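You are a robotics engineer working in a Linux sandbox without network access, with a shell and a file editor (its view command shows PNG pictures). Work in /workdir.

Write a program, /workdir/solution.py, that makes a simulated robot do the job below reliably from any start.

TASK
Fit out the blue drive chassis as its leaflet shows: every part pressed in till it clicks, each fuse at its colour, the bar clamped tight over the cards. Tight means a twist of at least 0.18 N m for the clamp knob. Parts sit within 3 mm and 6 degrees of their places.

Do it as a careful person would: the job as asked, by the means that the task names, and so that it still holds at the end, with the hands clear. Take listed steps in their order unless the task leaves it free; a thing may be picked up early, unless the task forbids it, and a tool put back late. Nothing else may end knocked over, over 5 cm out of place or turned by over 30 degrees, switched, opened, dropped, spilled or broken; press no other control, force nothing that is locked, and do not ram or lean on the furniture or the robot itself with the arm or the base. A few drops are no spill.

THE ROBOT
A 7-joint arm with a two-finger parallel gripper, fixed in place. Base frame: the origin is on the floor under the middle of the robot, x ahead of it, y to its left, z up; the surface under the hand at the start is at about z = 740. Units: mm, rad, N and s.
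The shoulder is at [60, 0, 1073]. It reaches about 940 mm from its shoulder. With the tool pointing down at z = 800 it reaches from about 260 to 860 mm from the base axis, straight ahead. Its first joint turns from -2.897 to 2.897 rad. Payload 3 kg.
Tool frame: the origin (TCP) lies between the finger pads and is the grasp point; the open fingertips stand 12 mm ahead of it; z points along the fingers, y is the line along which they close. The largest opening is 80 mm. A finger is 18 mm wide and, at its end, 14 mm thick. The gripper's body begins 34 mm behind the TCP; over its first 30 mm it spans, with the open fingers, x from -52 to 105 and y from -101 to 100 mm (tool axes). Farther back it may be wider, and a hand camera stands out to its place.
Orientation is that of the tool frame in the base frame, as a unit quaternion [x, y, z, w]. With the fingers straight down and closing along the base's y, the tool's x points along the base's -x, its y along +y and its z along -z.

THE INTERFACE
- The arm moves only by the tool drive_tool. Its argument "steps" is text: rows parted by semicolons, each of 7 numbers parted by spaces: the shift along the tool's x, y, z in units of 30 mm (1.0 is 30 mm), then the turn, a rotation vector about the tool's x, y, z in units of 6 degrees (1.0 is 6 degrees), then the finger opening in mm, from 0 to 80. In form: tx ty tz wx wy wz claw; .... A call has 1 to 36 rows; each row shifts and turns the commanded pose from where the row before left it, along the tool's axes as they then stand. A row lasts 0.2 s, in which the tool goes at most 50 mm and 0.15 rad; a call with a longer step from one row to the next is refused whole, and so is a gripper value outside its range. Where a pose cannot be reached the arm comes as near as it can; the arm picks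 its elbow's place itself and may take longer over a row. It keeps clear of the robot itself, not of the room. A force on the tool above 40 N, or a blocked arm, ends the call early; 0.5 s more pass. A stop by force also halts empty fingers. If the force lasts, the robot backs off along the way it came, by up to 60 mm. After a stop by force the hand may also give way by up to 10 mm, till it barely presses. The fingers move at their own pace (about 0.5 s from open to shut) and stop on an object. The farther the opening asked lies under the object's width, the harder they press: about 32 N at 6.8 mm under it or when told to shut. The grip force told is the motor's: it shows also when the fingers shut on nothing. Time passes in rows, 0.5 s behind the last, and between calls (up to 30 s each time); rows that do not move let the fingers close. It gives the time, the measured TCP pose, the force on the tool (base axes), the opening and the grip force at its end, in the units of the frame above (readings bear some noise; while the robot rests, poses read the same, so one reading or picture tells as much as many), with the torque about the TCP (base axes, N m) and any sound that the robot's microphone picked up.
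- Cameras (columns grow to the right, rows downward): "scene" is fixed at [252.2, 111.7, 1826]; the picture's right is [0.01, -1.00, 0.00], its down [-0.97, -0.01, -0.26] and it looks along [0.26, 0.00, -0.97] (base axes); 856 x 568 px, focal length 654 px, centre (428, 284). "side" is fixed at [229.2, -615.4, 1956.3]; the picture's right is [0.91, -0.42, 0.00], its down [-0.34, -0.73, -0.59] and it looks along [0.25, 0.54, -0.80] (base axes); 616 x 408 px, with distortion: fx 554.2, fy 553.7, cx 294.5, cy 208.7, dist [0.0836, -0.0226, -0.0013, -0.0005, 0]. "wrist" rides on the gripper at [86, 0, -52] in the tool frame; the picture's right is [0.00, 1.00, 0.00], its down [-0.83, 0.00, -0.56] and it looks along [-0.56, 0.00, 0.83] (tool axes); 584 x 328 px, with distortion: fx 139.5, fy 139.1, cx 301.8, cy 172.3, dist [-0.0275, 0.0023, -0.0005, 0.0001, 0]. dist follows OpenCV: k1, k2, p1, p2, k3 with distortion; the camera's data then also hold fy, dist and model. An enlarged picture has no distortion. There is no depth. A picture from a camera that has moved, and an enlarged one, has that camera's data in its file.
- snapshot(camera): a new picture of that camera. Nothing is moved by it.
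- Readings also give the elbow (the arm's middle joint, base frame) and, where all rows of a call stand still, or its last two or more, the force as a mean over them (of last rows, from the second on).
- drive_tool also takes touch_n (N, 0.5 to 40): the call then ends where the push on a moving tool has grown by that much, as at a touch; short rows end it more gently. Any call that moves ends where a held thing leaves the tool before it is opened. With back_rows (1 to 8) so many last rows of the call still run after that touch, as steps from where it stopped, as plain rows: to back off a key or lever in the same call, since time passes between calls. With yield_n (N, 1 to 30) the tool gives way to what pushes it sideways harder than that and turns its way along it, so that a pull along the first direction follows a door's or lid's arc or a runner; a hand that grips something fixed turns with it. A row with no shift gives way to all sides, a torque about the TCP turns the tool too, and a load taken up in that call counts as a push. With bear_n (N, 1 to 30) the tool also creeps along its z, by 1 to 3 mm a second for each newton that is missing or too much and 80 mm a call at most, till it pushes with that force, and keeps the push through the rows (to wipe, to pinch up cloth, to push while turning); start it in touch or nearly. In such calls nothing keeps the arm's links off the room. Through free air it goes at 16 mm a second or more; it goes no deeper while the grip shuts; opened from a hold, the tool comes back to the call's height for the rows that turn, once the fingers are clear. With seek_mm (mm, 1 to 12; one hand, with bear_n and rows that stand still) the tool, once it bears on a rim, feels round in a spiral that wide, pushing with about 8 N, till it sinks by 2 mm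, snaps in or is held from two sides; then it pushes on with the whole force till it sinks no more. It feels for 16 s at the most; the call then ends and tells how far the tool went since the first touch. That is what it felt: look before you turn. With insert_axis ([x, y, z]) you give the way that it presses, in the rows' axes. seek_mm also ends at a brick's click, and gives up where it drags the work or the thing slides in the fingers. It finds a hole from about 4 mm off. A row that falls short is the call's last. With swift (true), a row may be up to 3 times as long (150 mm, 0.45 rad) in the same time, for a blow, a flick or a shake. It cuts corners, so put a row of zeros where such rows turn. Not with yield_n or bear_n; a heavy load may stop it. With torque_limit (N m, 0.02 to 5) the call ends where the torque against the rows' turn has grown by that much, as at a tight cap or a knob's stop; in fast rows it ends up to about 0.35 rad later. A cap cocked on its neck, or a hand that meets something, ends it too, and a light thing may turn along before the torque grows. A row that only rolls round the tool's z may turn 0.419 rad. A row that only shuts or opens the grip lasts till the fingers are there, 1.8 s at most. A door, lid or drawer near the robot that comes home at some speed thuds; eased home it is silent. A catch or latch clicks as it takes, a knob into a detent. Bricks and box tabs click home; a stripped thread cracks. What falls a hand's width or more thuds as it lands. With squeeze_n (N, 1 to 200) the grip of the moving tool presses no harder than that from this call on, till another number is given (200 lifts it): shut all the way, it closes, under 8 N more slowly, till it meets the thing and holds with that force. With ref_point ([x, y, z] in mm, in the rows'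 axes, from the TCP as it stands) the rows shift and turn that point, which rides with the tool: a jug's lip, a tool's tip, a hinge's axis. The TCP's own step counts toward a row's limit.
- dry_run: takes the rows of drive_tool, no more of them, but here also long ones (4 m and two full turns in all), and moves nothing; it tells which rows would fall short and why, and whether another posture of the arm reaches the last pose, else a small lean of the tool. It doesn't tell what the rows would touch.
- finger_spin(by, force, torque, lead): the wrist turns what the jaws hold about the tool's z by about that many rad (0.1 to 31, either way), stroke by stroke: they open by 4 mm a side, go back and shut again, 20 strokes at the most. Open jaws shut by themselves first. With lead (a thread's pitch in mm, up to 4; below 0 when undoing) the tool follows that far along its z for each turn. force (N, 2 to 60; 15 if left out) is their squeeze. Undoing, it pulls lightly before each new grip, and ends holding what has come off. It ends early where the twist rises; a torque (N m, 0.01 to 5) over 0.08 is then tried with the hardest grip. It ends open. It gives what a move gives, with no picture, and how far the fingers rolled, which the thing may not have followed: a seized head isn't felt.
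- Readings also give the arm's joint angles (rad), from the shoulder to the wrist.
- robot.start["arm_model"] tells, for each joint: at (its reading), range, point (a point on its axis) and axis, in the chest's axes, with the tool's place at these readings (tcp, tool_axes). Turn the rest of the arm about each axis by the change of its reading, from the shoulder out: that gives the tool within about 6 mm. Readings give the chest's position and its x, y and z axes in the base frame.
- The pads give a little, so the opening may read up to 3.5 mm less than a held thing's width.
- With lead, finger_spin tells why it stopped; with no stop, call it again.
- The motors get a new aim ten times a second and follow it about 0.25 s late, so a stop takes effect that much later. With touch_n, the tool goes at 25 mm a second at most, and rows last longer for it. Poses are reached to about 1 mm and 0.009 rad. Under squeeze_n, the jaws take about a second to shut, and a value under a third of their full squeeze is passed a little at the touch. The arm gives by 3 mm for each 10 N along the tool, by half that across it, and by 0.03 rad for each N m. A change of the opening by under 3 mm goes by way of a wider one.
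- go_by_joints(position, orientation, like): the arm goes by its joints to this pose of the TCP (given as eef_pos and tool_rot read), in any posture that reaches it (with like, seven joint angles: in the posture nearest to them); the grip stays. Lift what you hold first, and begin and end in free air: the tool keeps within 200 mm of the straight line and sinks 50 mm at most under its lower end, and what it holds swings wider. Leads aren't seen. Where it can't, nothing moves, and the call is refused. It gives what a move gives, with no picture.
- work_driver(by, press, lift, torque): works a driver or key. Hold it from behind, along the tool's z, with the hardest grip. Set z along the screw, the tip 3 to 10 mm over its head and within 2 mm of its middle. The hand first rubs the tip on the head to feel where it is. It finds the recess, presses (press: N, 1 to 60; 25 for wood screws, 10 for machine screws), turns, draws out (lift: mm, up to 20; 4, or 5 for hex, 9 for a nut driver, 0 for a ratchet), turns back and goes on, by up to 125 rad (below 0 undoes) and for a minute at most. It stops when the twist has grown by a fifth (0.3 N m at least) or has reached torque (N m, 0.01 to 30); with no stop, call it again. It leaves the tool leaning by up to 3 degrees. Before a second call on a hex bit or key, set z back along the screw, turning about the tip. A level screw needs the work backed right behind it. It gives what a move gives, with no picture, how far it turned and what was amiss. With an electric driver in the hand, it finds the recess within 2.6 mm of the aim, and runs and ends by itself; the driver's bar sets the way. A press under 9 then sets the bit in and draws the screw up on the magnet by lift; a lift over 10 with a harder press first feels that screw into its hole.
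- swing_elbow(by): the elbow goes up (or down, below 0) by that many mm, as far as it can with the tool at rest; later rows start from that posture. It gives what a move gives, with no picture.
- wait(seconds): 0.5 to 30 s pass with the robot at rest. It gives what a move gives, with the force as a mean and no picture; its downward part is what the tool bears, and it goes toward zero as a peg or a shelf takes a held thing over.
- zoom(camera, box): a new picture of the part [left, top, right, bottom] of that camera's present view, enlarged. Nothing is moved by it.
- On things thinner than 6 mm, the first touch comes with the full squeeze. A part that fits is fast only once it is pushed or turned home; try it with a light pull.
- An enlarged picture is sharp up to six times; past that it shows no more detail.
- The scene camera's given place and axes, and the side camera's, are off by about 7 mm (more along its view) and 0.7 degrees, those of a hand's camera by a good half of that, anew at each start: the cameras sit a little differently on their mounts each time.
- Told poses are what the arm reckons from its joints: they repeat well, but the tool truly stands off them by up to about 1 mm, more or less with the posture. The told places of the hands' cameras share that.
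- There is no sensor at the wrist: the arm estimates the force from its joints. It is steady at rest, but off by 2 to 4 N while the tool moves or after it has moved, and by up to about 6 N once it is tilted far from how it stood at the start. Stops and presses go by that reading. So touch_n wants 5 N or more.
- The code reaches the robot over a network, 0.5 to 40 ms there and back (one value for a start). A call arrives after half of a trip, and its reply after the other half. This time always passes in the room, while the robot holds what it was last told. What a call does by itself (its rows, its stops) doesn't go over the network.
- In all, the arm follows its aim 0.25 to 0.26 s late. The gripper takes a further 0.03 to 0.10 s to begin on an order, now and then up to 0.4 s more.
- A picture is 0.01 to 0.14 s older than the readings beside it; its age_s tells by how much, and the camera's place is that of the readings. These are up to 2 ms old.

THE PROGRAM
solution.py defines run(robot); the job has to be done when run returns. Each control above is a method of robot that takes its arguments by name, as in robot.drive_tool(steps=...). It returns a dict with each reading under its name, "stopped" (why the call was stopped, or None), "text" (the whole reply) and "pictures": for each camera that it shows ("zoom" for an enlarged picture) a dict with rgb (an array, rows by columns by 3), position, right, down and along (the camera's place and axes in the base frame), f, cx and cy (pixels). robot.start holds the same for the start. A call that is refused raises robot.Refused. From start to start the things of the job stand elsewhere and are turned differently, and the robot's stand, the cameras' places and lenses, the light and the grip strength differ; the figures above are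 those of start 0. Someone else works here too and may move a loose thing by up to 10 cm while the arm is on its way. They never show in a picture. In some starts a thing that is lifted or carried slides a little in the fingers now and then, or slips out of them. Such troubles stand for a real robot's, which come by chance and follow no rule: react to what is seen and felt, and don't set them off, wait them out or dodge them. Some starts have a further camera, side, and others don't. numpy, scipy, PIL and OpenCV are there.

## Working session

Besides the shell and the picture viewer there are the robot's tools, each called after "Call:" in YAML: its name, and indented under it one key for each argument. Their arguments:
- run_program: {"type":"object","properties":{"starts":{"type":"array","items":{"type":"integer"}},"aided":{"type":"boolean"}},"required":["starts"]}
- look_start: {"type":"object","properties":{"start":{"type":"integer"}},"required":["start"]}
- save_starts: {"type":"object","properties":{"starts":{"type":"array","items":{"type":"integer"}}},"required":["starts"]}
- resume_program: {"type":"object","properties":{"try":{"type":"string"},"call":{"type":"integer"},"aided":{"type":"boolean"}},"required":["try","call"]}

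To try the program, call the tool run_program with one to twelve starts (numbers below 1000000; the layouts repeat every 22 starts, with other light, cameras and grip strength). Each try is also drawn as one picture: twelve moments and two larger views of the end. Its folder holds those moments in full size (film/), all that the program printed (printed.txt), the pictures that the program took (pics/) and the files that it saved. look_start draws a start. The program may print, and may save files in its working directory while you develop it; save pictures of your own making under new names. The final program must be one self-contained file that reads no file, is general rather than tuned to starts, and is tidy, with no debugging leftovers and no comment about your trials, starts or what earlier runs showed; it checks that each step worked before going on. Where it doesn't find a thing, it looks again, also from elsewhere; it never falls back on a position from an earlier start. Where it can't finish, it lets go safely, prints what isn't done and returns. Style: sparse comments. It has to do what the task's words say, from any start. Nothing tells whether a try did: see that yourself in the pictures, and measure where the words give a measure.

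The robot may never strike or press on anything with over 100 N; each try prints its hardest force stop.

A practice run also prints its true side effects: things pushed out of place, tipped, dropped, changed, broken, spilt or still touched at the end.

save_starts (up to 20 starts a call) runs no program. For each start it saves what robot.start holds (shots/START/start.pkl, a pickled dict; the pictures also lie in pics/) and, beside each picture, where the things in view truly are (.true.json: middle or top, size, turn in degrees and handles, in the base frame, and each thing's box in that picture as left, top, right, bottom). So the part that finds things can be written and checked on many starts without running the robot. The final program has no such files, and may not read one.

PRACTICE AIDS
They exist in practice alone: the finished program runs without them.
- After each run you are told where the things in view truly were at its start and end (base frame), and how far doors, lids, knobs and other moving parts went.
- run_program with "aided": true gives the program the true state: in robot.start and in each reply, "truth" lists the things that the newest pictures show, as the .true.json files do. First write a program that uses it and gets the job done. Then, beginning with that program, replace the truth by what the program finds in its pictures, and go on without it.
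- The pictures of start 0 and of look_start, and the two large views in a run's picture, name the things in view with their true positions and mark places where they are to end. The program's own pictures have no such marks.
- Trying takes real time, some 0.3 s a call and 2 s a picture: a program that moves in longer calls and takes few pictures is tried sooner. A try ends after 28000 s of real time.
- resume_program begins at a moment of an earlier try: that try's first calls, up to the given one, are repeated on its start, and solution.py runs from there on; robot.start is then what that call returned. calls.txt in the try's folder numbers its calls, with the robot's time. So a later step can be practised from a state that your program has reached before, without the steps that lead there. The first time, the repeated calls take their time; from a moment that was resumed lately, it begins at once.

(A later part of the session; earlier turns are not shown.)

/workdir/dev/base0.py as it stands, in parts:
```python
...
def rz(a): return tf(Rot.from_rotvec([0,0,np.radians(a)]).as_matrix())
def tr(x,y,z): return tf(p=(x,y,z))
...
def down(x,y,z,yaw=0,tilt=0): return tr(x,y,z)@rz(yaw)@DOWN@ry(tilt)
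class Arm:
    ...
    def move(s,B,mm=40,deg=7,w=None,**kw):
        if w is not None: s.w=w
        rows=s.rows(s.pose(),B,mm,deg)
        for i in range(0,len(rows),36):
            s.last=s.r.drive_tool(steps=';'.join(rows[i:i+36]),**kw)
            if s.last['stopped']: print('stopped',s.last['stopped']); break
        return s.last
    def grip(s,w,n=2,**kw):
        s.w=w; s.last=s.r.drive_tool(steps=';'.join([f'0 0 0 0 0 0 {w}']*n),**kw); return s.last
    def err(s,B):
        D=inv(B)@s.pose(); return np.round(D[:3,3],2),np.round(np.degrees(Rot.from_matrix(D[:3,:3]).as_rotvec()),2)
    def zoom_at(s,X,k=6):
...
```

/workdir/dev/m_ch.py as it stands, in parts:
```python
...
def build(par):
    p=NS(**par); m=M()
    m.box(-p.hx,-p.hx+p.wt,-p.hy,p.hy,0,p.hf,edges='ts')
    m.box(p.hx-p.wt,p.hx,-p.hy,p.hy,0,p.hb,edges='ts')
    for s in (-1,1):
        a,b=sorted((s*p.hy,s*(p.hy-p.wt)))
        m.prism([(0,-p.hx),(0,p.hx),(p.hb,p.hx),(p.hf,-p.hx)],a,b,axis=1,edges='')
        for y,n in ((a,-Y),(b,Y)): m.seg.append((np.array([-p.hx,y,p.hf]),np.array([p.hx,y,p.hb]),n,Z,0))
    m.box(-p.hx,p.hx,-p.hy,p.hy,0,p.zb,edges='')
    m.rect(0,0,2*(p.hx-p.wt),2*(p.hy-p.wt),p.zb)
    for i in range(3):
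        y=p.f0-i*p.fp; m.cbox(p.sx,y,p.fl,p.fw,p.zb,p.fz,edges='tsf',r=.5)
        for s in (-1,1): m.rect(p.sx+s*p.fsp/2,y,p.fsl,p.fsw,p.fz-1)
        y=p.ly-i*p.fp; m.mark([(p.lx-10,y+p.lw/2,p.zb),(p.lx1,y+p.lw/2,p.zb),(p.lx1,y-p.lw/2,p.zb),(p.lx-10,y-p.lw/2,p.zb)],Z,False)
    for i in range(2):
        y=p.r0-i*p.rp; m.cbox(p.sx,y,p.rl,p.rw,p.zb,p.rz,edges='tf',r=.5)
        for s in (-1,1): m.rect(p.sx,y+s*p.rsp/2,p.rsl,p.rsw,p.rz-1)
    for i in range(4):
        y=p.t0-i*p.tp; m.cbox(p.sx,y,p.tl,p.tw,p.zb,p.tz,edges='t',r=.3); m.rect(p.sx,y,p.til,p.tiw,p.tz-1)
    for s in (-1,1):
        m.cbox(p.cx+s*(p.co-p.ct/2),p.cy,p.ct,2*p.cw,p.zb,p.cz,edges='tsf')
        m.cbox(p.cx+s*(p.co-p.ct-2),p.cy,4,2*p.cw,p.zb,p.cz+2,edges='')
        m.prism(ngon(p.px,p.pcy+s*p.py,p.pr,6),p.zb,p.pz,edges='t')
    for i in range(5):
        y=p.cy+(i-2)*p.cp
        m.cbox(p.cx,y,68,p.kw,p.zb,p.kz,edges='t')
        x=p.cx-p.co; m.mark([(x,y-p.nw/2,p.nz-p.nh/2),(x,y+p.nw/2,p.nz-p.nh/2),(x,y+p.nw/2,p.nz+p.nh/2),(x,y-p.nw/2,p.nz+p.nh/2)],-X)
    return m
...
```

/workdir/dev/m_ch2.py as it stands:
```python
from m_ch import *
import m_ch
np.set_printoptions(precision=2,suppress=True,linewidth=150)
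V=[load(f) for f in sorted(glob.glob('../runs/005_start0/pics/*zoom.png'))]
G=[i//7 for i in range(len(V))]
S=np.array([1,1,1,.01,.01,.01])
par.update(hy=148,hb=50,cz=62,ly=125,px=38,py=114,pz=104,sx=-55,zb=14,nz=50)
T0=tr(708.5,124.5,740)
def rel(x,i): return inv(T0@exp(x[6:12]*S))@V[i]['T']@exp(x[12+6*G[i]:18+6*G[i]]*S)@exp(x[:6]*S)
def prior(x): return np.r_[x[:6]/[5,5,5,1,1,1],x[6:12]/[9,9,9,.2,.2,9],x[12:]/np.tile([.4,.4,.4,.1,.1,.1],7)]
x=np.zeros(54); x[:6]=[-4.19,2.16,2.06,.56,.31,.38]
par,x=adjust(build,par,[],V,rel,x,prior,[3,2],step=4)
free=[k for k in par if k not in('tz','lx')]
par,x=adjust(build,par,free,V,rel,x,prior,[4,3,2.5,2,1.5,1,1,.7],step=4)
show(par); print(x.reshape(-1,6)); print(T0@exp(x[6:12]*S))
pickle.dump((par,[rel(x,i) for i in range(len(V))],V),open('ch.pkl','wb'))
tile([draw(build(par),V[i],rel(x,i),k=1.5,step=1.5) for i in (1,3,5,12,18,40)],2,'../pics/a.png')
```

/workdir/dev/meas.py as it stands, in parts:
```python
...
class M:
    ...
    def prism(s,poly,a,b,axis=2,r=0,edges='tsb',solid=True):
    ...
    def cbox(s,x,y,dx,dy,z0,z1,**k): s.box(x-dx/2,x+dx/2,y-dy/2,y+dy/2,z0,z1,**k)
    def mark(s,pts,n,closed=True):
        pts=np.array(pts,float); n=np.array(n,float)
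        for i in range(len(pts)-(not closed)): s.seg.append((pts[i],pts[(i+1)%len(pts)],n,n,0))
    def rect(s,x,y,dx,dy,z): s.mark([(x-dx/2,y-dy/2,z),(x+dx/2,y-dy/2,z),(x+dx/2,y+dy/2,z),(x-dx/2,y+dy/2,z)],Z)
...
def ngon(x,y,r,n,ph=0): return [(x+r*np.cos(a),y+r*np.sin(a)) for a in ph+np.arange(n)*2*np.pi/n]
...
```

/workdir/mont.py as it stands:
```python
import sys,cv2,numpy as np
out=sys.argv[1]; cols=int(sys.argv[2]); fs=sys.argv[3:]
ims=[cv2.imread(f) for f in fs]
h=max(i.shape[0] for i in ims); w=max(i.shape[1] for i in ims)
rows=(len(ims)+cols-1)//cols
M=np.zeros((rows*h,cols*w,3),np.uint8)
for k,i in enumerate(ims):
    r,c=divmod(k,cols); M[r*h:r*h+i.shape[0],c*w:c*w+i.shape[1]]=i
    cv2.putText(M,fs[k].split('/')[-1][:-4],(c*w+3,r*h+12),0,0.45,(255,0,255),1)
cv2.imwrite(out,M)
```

View /workdir/pics/a.png

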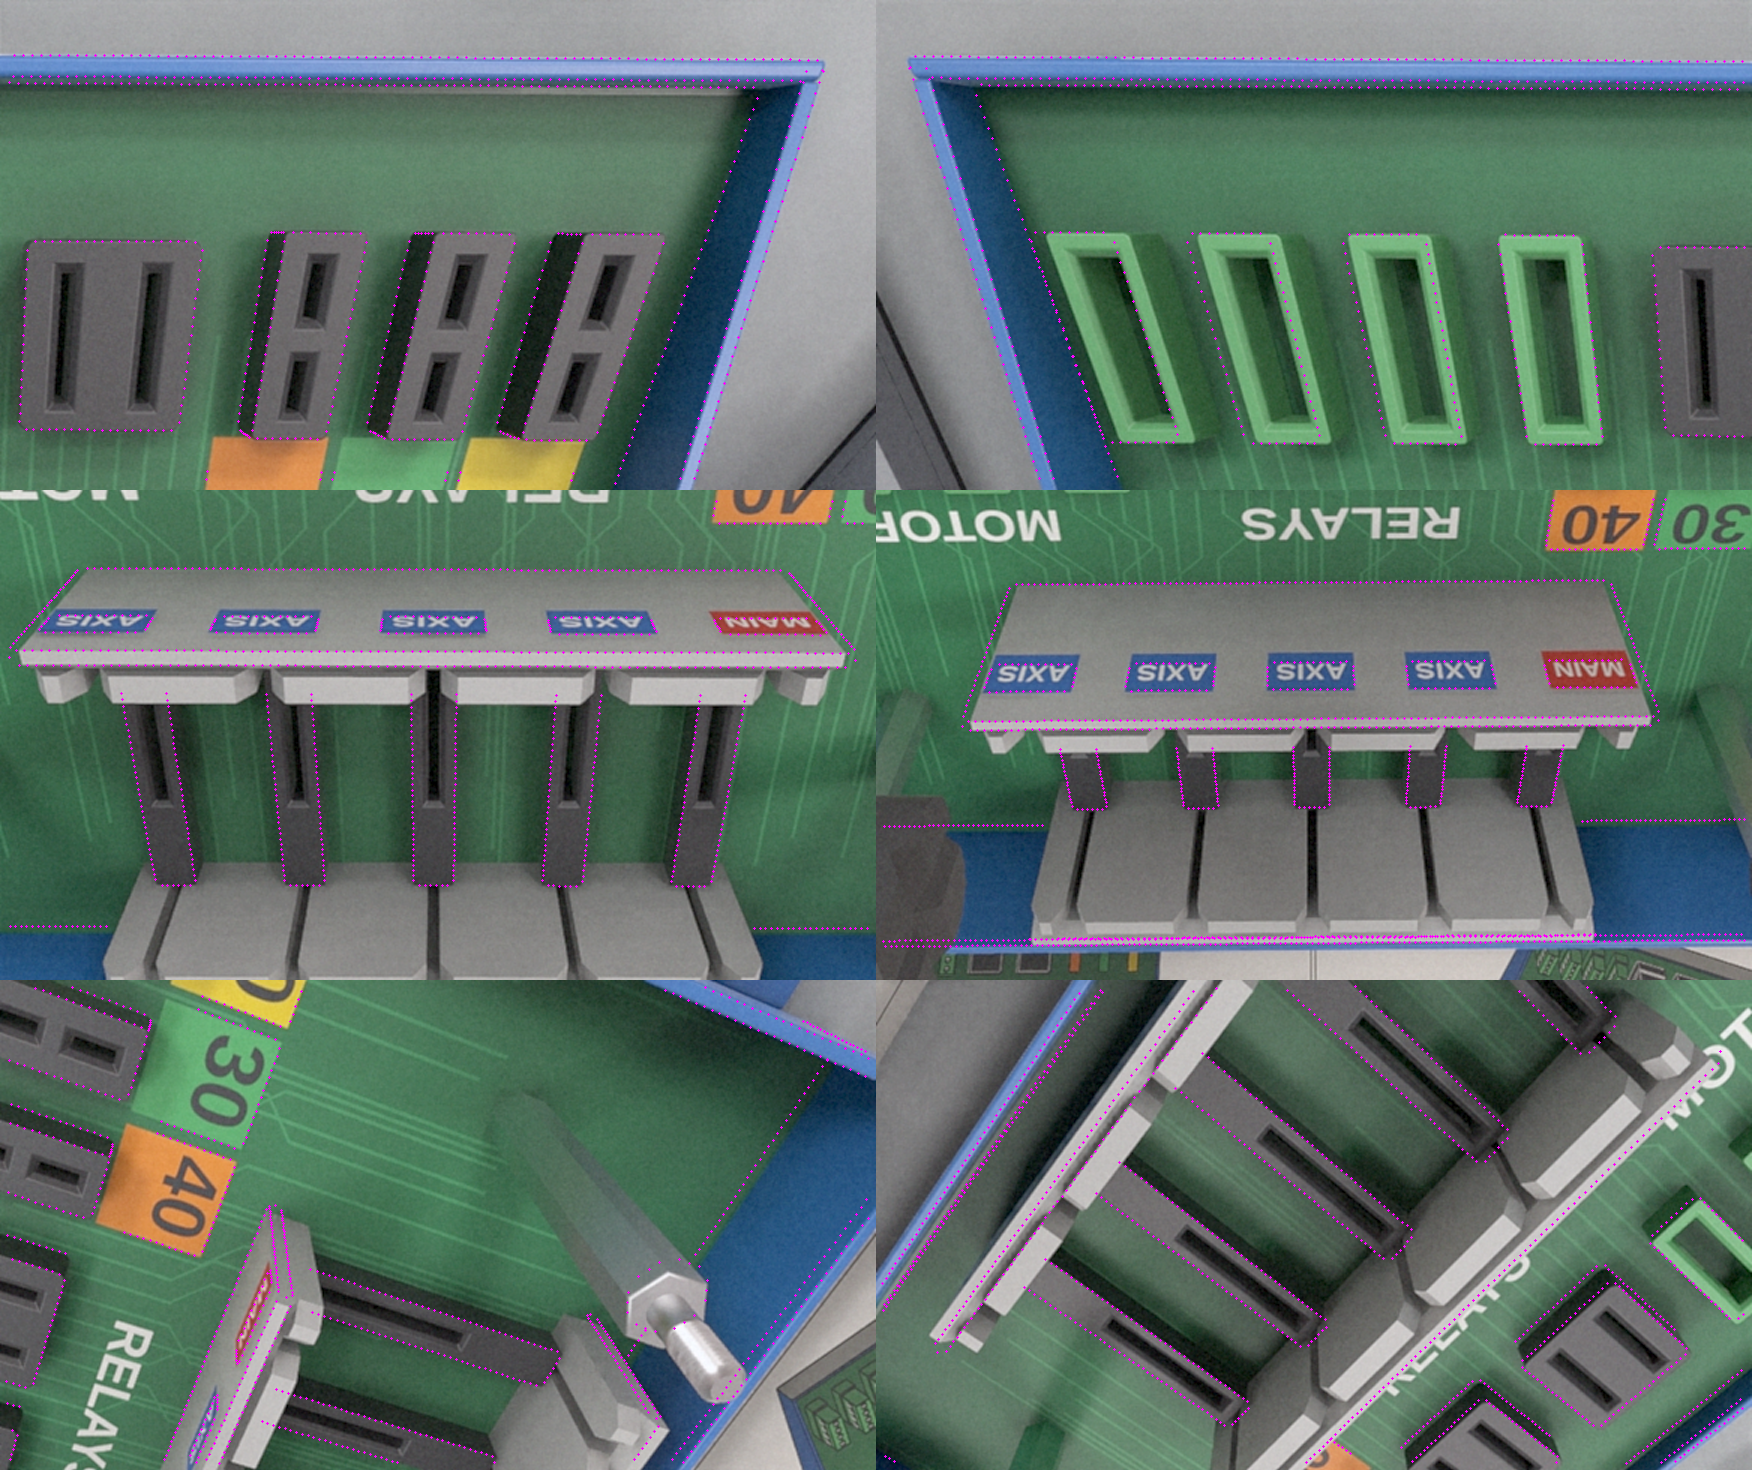

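```bash
cd /workdir/dev; python3 - <<'EOF'
s=open('m_ch.py').read()
s=s.replace("m.cbox(p.sx,y,p.fl,p.fw,p.zb,p.fz,edges='tsf',r=.5)","m.cbox(p.sx,y,p.fl,p.fw,p.zb,p.fz,edges='tsf',r=.5,solid=False); m.cbox(p.sx,y,p.fl,p.fw,p.zb,p.fz-2,edges='')")
s=s.replace("m.cbox(p.sx,y,p.rl,p.rw,p.zb,p.rz,edges='tf',r=.5)","m.cbox(p.sx,y,p.rl,p.rw,p.zb,p.rz,edges='tf',r=.5,solid=False); m.cbox(p.sx,y,p.rl,p.rw,p.zb,p.rz-2,edges='')")
s=s.replace("edges='t',r=.3);","edges='t',r=.3,solid=False); m.cbox(p.sx,y,p.tl,p.tw,p.zb,p.tz-2,edges='');")
s=s.replace("p.fz-1)","p.fz-p.ch)").replace("p.rz-1)","p.rz-p.ch)").replace("p.tz-1)","p.tz-p.tch)")
s=s.replace("m.cbox(p.cx,y,68,p.kw,p.zb,p.kz,edges='t')","m.cbox(p.cx,y,68,p.kw,p.zb,p.kz,edges='t',solid=False); m.cbox(p.cx,y,68,p.kw,p.zb,p.kz-2,edges=''); m.rect(p.kx,y,p.kl,p.ks,p.kz-p.ch)")
s=s.replace("m.cbox(p.cx+s*(p.co-p.ct-2),p.cy,4,2*p.cw,p.zb,p.cz+2,edges='')","m.cbox(p.cx+s*(p.co-p.ct-3),p.cy,6,2*p.cw,p.zb,p.cz,edges='')\n        for i in range(5):\n            for t in (-1,1): m.mark([(p.cx+s*p.gx,(i-2)*p.cp+t*p.gw/2,z) for z in (p.kz+3,p.cz-10)],-s*X,False)")
s=s.replace("m.prism(ngon(p.px,p.pcy+s*p.py,p.pr,6),p.zb,p.pz,edges='t')","m.prism(ngon(p.px,p.pcy+s*p.py,p.pr,6),p.zb,p.pz,edges='t'); m.prism(ngon(p.px,p.pcy+s*p.py,3,12),p.pz,p.sz,edges='t')")
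open('m_ch.py','w').write(s)
s=open('m_ch2.py').read()
s=s.replace("T0=tr(708.5,124.5,740)","""par.update(hx=98, hy=149.6, wt=2.8, hf=24, hb=52, zb=14, sx=-56.5, f0=125, fp=27, fl=35, fw=15, fz=25, r0=33, rp=45, rl=32, rw=32, rz=25, t0=-48, tp=27, tl=35, tw=15, tz=25, cx=40, cy=0, cp=32, co=42, cw=74.5, cz=59, ct=3, lx=-22.00, ly=125, lw=24.3, lx1=-12.4, px=40, py=115, pz=102, pr=6.3, pcy=0, kw=10, kz=25, rsl=24, rsw=3, rsp=16, fsl=10, fsw=3, fsp=16, til=27, tiw=8, nz=47, nh=9, nw=20,ch=1.3,tch=1.3,kx=30,kl=40,ks=3,gx=32.9,gw=3,sz=118)
T0=tr(708.2,124.7,739)""").replace("[-4.19,2.16,2.06,.56,.31,.38]","[-4.08,-.46,1.15,.4,.11,.73]").replace("('tz','lx')","('zb','lx','cp')").replace("[4,3,2.5,2,1.5,1,1,.7]","[2,2,1.5,1.5,1,1,.7,.7]").replace("[3,2],step","[4,3,2,1.5],step")
open('m_ch2.py','w').write(s)
EOF
python3 m_ch2.py
```

```text
4 30938 med 0.34
3 30846 med 0.31
2 30172 med 0.41
1.5 29801 med 0.5
2 30083 med 0.28
2 29148 med 0.28
1.5 30023 med 0.35
1.5 30003 med 0.34
1 28615 med 0.43
1 29559 med 0.44
0.7 29366 med 0.51
0.7 28495 med 0.49
hx=98.32, hy=149.59, wt=2.75, hf=23.64, hb=51.68, zb=14.00, sx=-56.50, f0=125.17, fp=27.03, fl=34.78, fw=15.03, fz=24.52, r0=33.11, rp=45.05, rl=31.77, rw=31.92, rz=24.47, t0=-47.93, tp=27.01, tl=35.09, tw=15.18, tz=24.77, cx=40.15, cy=0.06, cp=32.00, co=42.30, cw=74.61, cz=58.90, ct=2.81, lx=-22.00, ly=125.10, lw=24.32, lx1=-12.36, px=39.76, py=114.87, pz=101.83, pr=6.33, pcy=-0.05, kw=9.88, kz=24.66, rsl=24.86, rsw=2.64, rsp=16.00, fsl=8.99, fsw=2.61, fsp=16.03, til=27.73, tiw=7.80, nz=46.08, nh=8.52, nw=19.81, ch=0.98, tch=1.01, kx=29.87, kl=40.83, ks=3.03, gx=32.90, gw=3.00, sz=118.02
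[[-4.78 -1.29 -0.33  0.56  0.26  0.44]
 [-0.69 -0.1  -0.25  0.01 -0.06 -0.04]
 [ 0.02 -0.14  0.07  0.04  0.02 -0.06]
 [ 0.02  0.18 -0.02  0.02 -0.03  0.01]
 [-0.02 -0.13  0.13 -0.02 -0.04  0.09]
 [ 0.04  0.05  0.08 -0.02  0.08 -0.04]
 [ 0.03 -0.03  0.05 -0.02 -0.01 -0.01]
 [ 0.01  0.25 -0.3   0.01 -0.03 -0.03]
 [-0.13 -0.19 -0.01 -0.01  0.01  0.04]]
[[  1.     0.    -0.   707.51]
 [ -0.     1.    -0.   124.6 ]
 [  0.     0.     1.   738.75]
 [  0.     0.     0.     1.  ]]
```

View /workdir/pics/a.png

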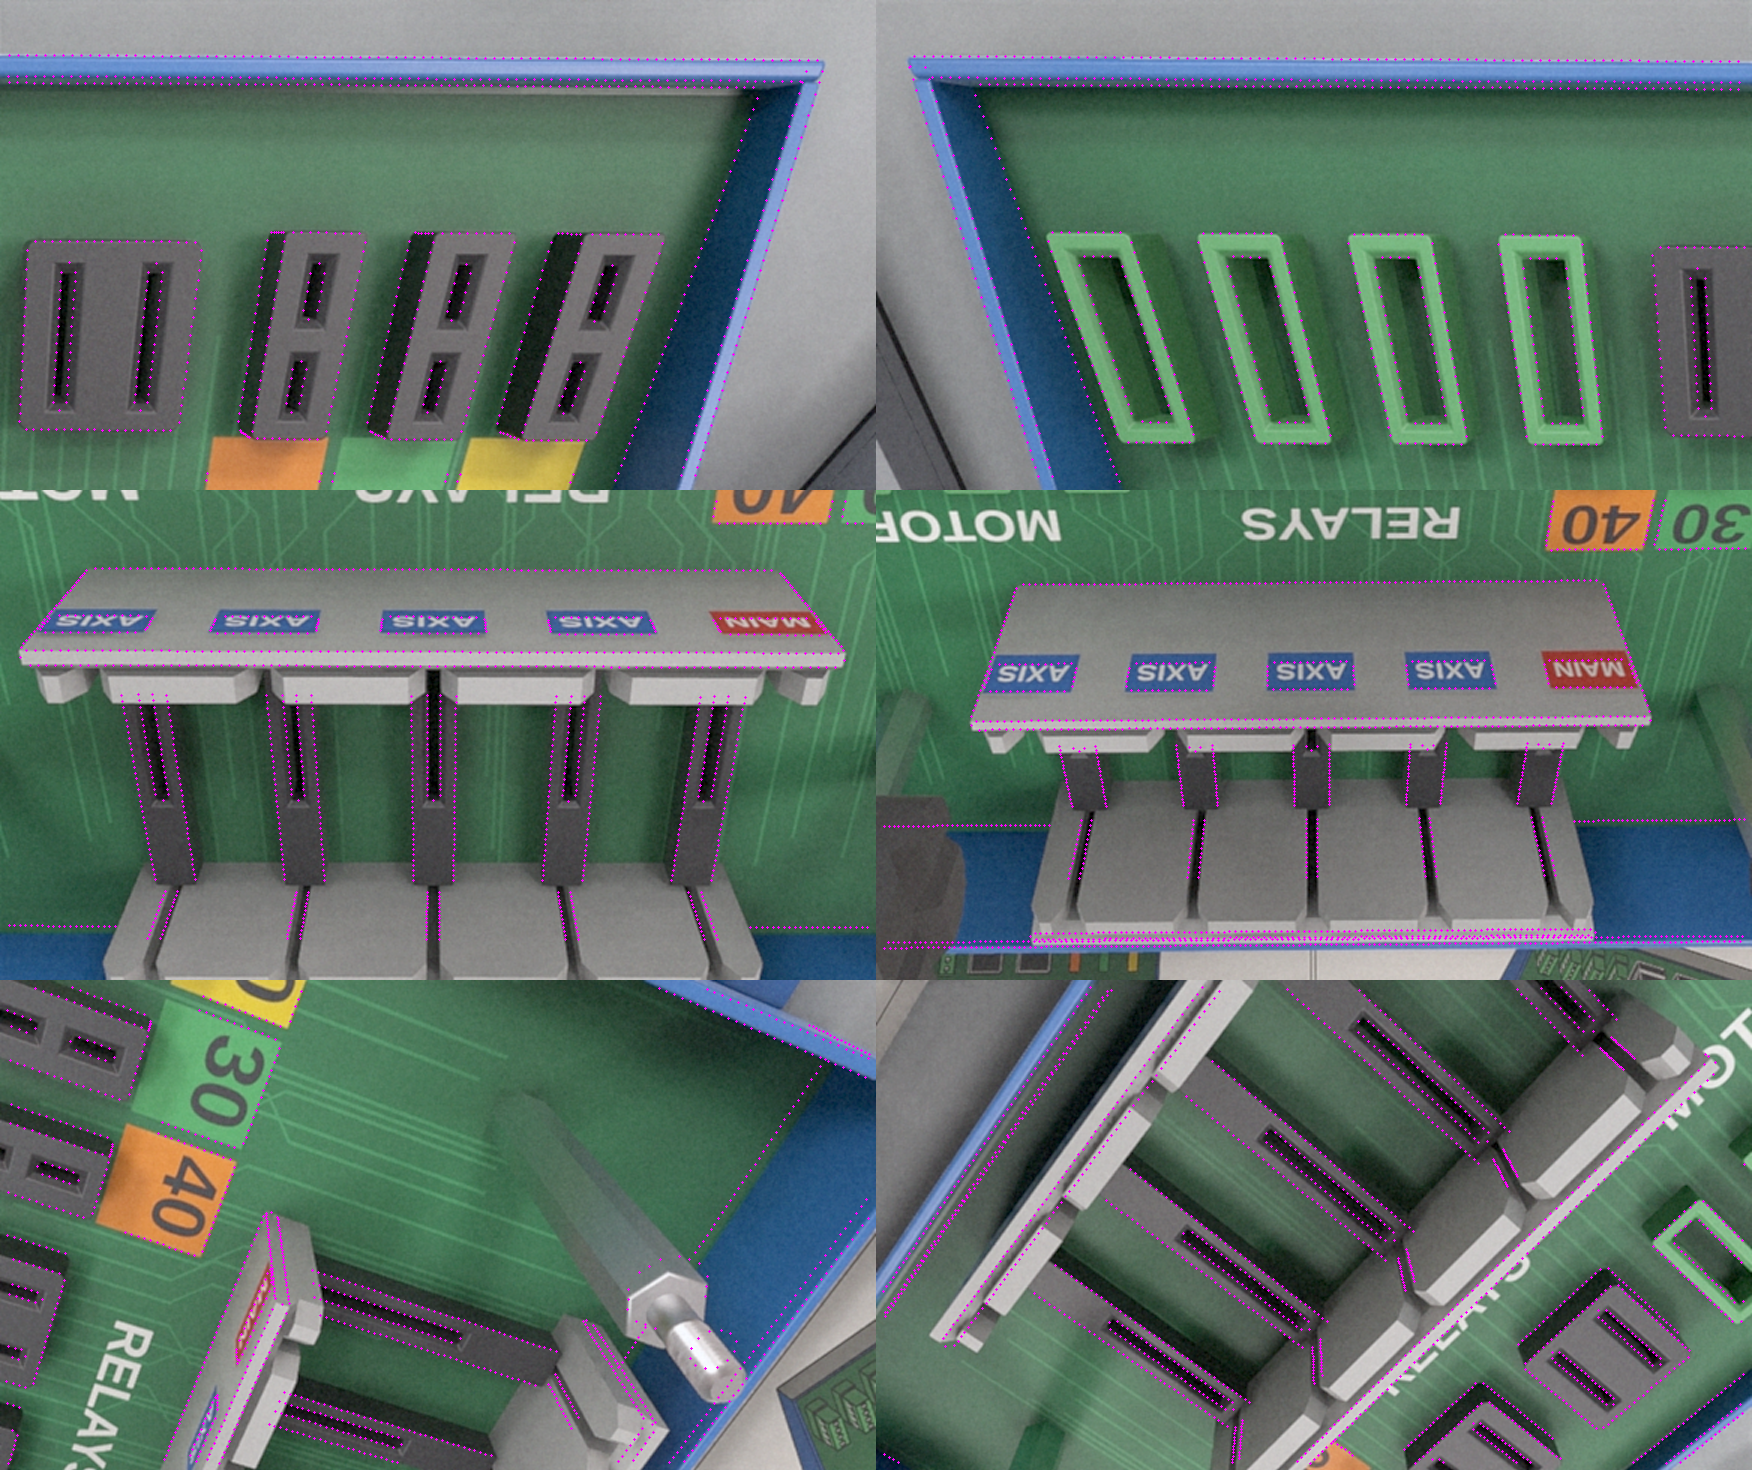

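```bash
cd /workdir; cat dev/base0.py > solution.py; cat >> solution.py <<'EOF'
def run(robot):
    a=Arm(robot)
    def look(X,yaw,h,ang=34,tilt=0,ks=(6,),extra=()):
        R=down(0,0,0,yaw,tilt); d=rz(yaw)[:3,:3]@[np.tan(np.radians(ang))*h,0,-h]
        B=tr(*(np.array(X)-d))@R@tr(-86,0,52)
        a.move(B); n=robot._n
        for k in ks: a.zoom_at(X,k)
        for Y,k in extra: a.zoom_at(Y,k)
        print(X,yaw,n,a.err(B))
    a.move(down(500,100,950))
    robot.zoom(camera='wrist',box=[200,175,300,250]); robot.zoom(camera='wrist',box=[300,175,400,250])
    a.grip(30); robot.zoom(camera='wrist',box=[240,190,360,260]); a.grip(0); robot.zoom(camera='wrist',box=[250,190,350,250]); a.grip(80)
    for yaw,ang in ((-60,34),(20,10),(100,45)):
        look((502,16,754),yaw,130,ang,extra=[((527,-48,754),6),((439,80,758),6),((558,30,756),5)])
    for yaw,ang in ((100,40),(20,10),(-60,45)):
        look((439,80,758),yaw,130,ang,extra=[((558,133,756),2.5)])
    for yaw,ang in ((-60,34),(0,10),(80,40)):
        look((545,270,750),yaw,140,ang,ks=(4,),extra=[((570,245,756),6),((540,290,750),6)])
    a.move(down(600,380,950,80))
    for yaw,ang,h in ((80,45,170),(-20,40,170),(-20,5,200),(-65,45,170)):
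        look((719,391,790),yaw,h,ang,ks=(2.5,),extra=[((694,333,790),4),((743,443,790),4)])
    a.move(down(600,0,950,0))
    for yaw,ang in ((0,10),(-70,40),(50,40)):
        look((610,-117,763),yaw,130,ang,ks=(5,),extra=[((680,-140,755),2)])
    for yaw,ang in ((50,34),(-20,5),(-100,40)):
        look((674,-254,744),yaw,140,ang)
    for yaw,ang in ((-100,34),(-10,34),(40,30)):
        look((826,-104,754),yaw,150,ang,extra=[((845,-181,754),6),((700,-140,755),2.5)])
EOF
```

```text
(no output)
```

Call:
run_program:
  starts: [0]
  aided: true

```text
start 0: the program ran to its end; ended at 65 s after 89 calls; force stops 0; side effects: none; picture: runs/006_start0/film.png
truly, at the start (base frame, mm): retaining bar middle [558.0, 133.0, 756.0], turned -96.0 degrees; main card middle [719.0, 391.0, 788.0], turned -114.0 degrees; axis card middle [743.0, 443.0, 788.0], turned -114.0 degrees; axis card middle [694.0, 333.0, 788.0], turned -114.0 degrees; axis card middle [730.0, 416.0, 788.0], turned -114.0 degrees; axis card middle [706.0, 361.0, 788.0], turned -114.0 degrees; yellow fuse middle [610.0, -140.0, 763.0], turned -90.0 degrees; green fuse middle [674.0, -254.0, 744.0], turned 109.0 degrees; orange fuse middle [610.0, -94.0, 763.0], turned -90.0 degrees; relay middle [439.0, 80.0, 758.0], turned 102.0 degrees; relay middle [826.0, -104.0, 754.0], turned 121.0 degrees; terminal block middle [845.0, -181.0, 754.0], turned 106.0 degrees; terminal block middle [502.0, 16.0, 754.0], turned 109.0 degrees; terminal block middle [485.0, -82.0, 754.0], turned 175.0 degrees; terminal block middle [527.0, -48.0, 754.0], turned 180.0 degrees; clamp knob middle [533.0, 450.0, 748.0], turned -83.0 degrees
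truly, at the end (base frame, mm): retaining bar middle [558.0, 133.0, 756.0], turned -96.0 degrees; main card middle [719.0, 391.0, 788.0], turned -114.0 degrees; axis card middle [743.0, 443.0, 788.0], turned -114.0 degrees; axis card middle [694.0, 333.0, 788.0], turned -114.0 degrees; axis card middle [730.0, 416.0, 788.0], turned -114.0 degrees; axis card middle [706.0, 361.0, 788.0], turned -114.0 degrees; yellow fuse middle [610.0, -140.0, 763.0], turned -90.0 degrees; green fuse middle [674.0, -254.0, 744.0], turned 109.0 degrees; orange fuse middle [610.0, -94.0, 763.0], turned -90.0 degrees; relay middle [439.0, 80.0, 758.0], turned 102.0 degrees; relay middle [826.0, -104.0, 754.0], turned 121.0 degrees; terminal block middle [845.0, -181.0, 754.0], turned 106.0 degrees; terminal block middle [502.0, 16.0, 754.0], turned 109.0 degrees; terminal block middle [485.0, -82.0, 754.0], turned 175.0 degrees; terminal block middle [527.0, -48.0, 754.0], turned 180.0 degrees; clamp knob middle [533.0, 450.0, 748.0], turned -83.0 degrees
(502, 16, 754) -60 10 (array([-0.15, -0.27, -0.6 ]), array([-0.14,  0.21,  0.1 ]))
(502, 16, 754) 20 15 (array([0.47, 0.09, 0.6 ]), array([ 0.05,  0.36, -0.17]))
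(502, 16, 754) 100 20 (array([-0.84, -0.01,  0.6 ]), array([ 0.57, -0.03,  0.02]))
(439, 80, 758) 100 25 (array([ 0.74, -0.37, -0.6 ]), array([-0.04,  0.48,  0.34]))
(439, 80, 758) 20 28 (array([0.05, 0.37, 0.4 ]), array([-0.49,  0.15, -0.15]))
(439, 80, 758) -60 31 (array([ 0.36, -0.03,  0.4 ]), array([ 0.04, -0.16,  0.26]))
(545, 270, 750) -60 34 (array([ 0.92,  0.2 , -0.1 ]), array([-0.16, -0.04, -0.41]))
(545, 270, 750) 0 38 (array([-0.29, -1.1 , -0.6 ]), array([0.11, 0.23, 0.11]))
(545, 270, 750) 80 42 (array([-0.66,  0.86,  0.7 ]), array([ 0.25,  0.06, -0.02]))
(719, 391, 790) 80 47 (array([-1.03,  0.6 , -0.4 ]), array([-0.18, -0.15, -0.1 ]))
(719, 391, 790) -20 51 (array([-0.42,  0.39,  0.4 ]), array([-0.13, -0.09,  0.28]))
(719, 391, 790) -20 55 (array([11.09,  0.15,  0.8 ]), array([-0.11,  0.02,  0.04]))
(719, 391, 790) -65 59 (array([-0.93, -0.44,  1.6 ]), array([-0.09, -0.35,  0.09]))
(610, -117, 763) 0 64 (array([ 0.28, -0.3 ,  1.2 ]), array([-0.34,  0.23, -0.23]))
(610, -117, 763) -70 67 (array([0.85, 0.62, 0.1 ]), array([-0.16, -0.03,  0.46]))
(610, -117, 763) 50 70 (array([-0.07, -0.12, -0.1 ]), array([ 0.21,  0.1 , -0.05]))
(674, -254, 744) 50 73 (array([-0.95,  0.51, -0.5 ]), array([-0.1 ,  0.21, -0.05]))
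(674, -254, 744) -20 75 (array([ 0.12, -0.55,  0.1 ]), array([-0.21,  0.15, -0.19]))
(674, -254, 744) -100 77 (array([-0.66,  0.25,  0.1 ]), array([-0.32,  0.03,  0.39]))
(826, -104, 754) -100 79 (array([ 0.78, -1.09,  1.3 ]), array([ 0.38, -0.28, -0.02]))
(826, -104, 754) -10 83 (array([-0.46, -0.06,  0.  ]), array([-0.01, -0.11, -0.48]))
(826, -104, 754) 40 87 (array([ 0.6 , -0.03, -0.4 ]), array([-0.07, -0.15,  0.12]))
```

```bash
cd /workdir; P=runs/006_start0/pics; python3 mont.py pics/a.png 3 $(for n in 011 016 021 013 029 032 036 037 023 074 076 078 080 084 088; do echo $P/${n}_zoom.png; done);  python3 mont.py pics/b.png 3 $(for n in 048 049 050 052 053 056 060 061 062 065 068 066 014 006 008; do echo $P/${n}_zoom.png; done)
```

```text
[ WARN:0@0.018] global loadsave.cpp:275 findDecoder imread_('runs/006_start0/pics/016_zoom.png'): can't open/read file: check file path/integrity
[ WARN:0@0.018] global loadsave.cpp:275 findDecoder imread_('runs/006_start0/pics/021_zoom.png'): can't open/read file: check file path/integrity
[ WARN:0@0.024] global loadsave.cpp:275 findDecoder imread_('runs/006_start0/pics/029_zoom.png'): can't open/read file: check file path/integrity
[ WARN:0@0.031] global loadsave.cpp:275 findDecoder imread_('runs/006_start0/pics/036_zoom.png'): can't open/read file: check file path/integrity
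[ WARN:0@0.050] global loadsave.cpp:275 findDecoder imread_('runs/006_start0/pics/076_zoom.png'): can't open/read file: check file path/integrity
[ WARN:0@0.057] global loadsave.cpp:275 findDecoder imread_('runs/006_start0/pics/080_zoom.png'): can't open/read file: check file path/integrity
Traceback (most recent call last):
  File "/workdir/mont.py", line 4, in <module>
    h=max(i.shape[0] for i in ims); w=max(i.shape[1] for i in ims)
  File "/workdir/mont.py", line 4, in <genexpr>
    h=max(i.shape[0] for i in ims); w=max(i.shape[1] for i in ims)
          ^^^^^^^
AttributeError: 'NoneType' object has no attribute 'shape'
[ WARN:0@0.014] global loadsave.cpp:275 findDecoder imread_('runs/006_start0/pics/049_zoom.png'): can't open/read file: check file path/integrity
[ WARN:0@0.014] global loadsave.cpp:275 findDecoder imread_('runs/006_start0/pics/050_zoom.png'): can't open/read file: check file path/integrity
[ WARN:0@0.035] global loadsave.cpp:275 findDecoder imread_('runs/006_start0/pics/060_zoom.png'): can't open/read file: check file path/integrity
[ WARN:0@0.055] global loadsave.cpp:275 findDecoder imread_('runs/006_start0/pics/068_zoom.png'): can't open/read file: check file path/integrity
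[ WARN:0@0.068] global loadsave.cpp:275 findDecoder imread_('runs/006_start0/pics/006_zoom.png'): can't open/read file: check file path/integrity
[ WARN:0@0.068] global loadsave.cpp:275 findDecoder imread_('runs/006_start0/pics/008_zoom.png'): can't open/read file: check file path/integrity
Traceback (most recent call last):
  File "/workdir/mont.py", line 4, in <module>
    h=max(i.shape[0] for i in ims); w=max(i.shape[1] for i in ims)
  File "/workdir/mont.py", line 4, in <genexpr>
    h=max(i.shape[0] for i in ims); w=max(i.shape[1] for i in ims)
          ^^^^^^^
AttributeError: 'NoneType' object has no attribute 'shape'
```

View /workdir/pics/a.png

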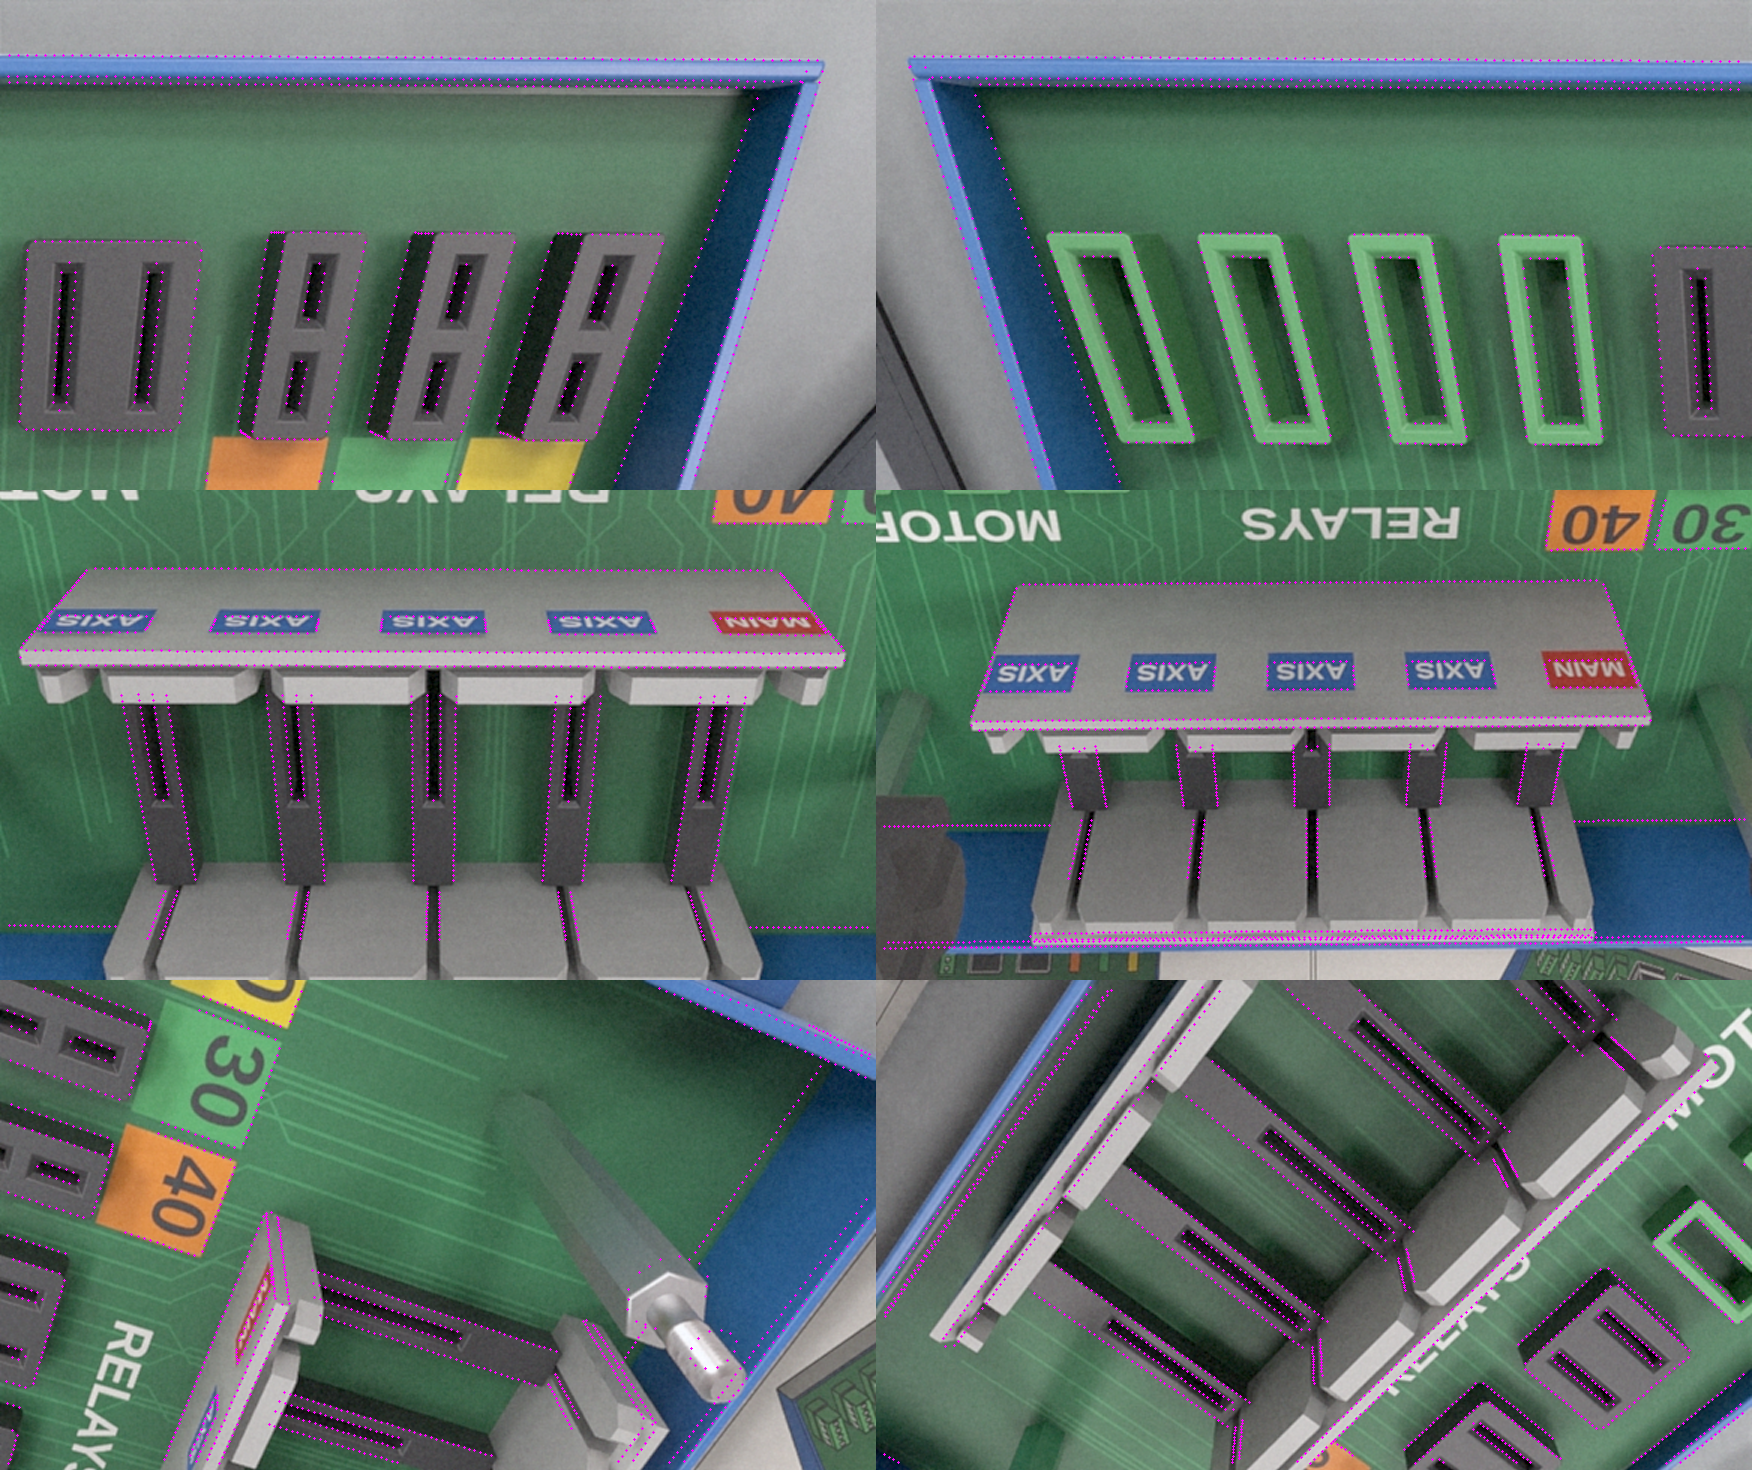

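View /workdir/pics/b.png

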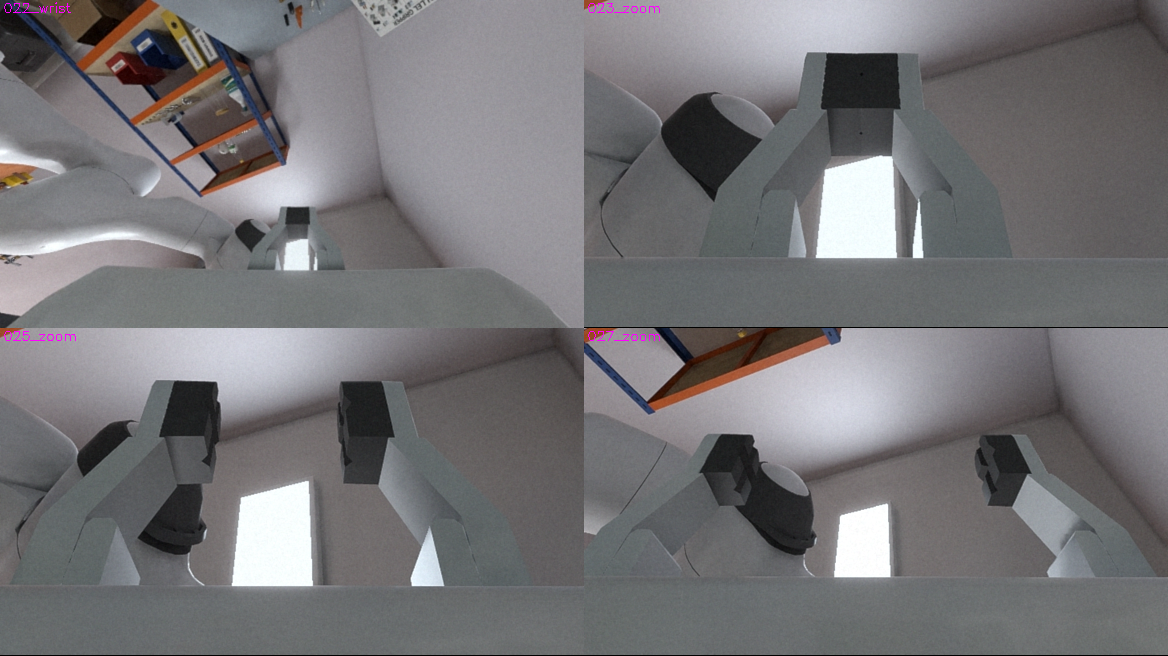

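```bash
cd /workdir; cat > zm.sh <<'EOF'
#!/bin/bash
# zm.sh out cols run idx... (0-based order of zooms)
out=$1; cols=$2; P=$(ls -d runs/$3*)/pics; shift 3
A=($(ls $P/*zoom.png)); F=""; for i in "$@"; do F="$F ${A[$i]}"; done
rm -f pics/$out.png; python3 mont.py pics/$out.png $cols $F
EOF
chmod +x zm.sh; ./zm.sh a 3 006 4 8 12 6 18 20 23 24 15 49 50 51 52 54 56; ./zm.sh b 3 006 31 32 33 34 35 37 40 41 42 43 45 44 7 2 3
```

```text
(no output)
```

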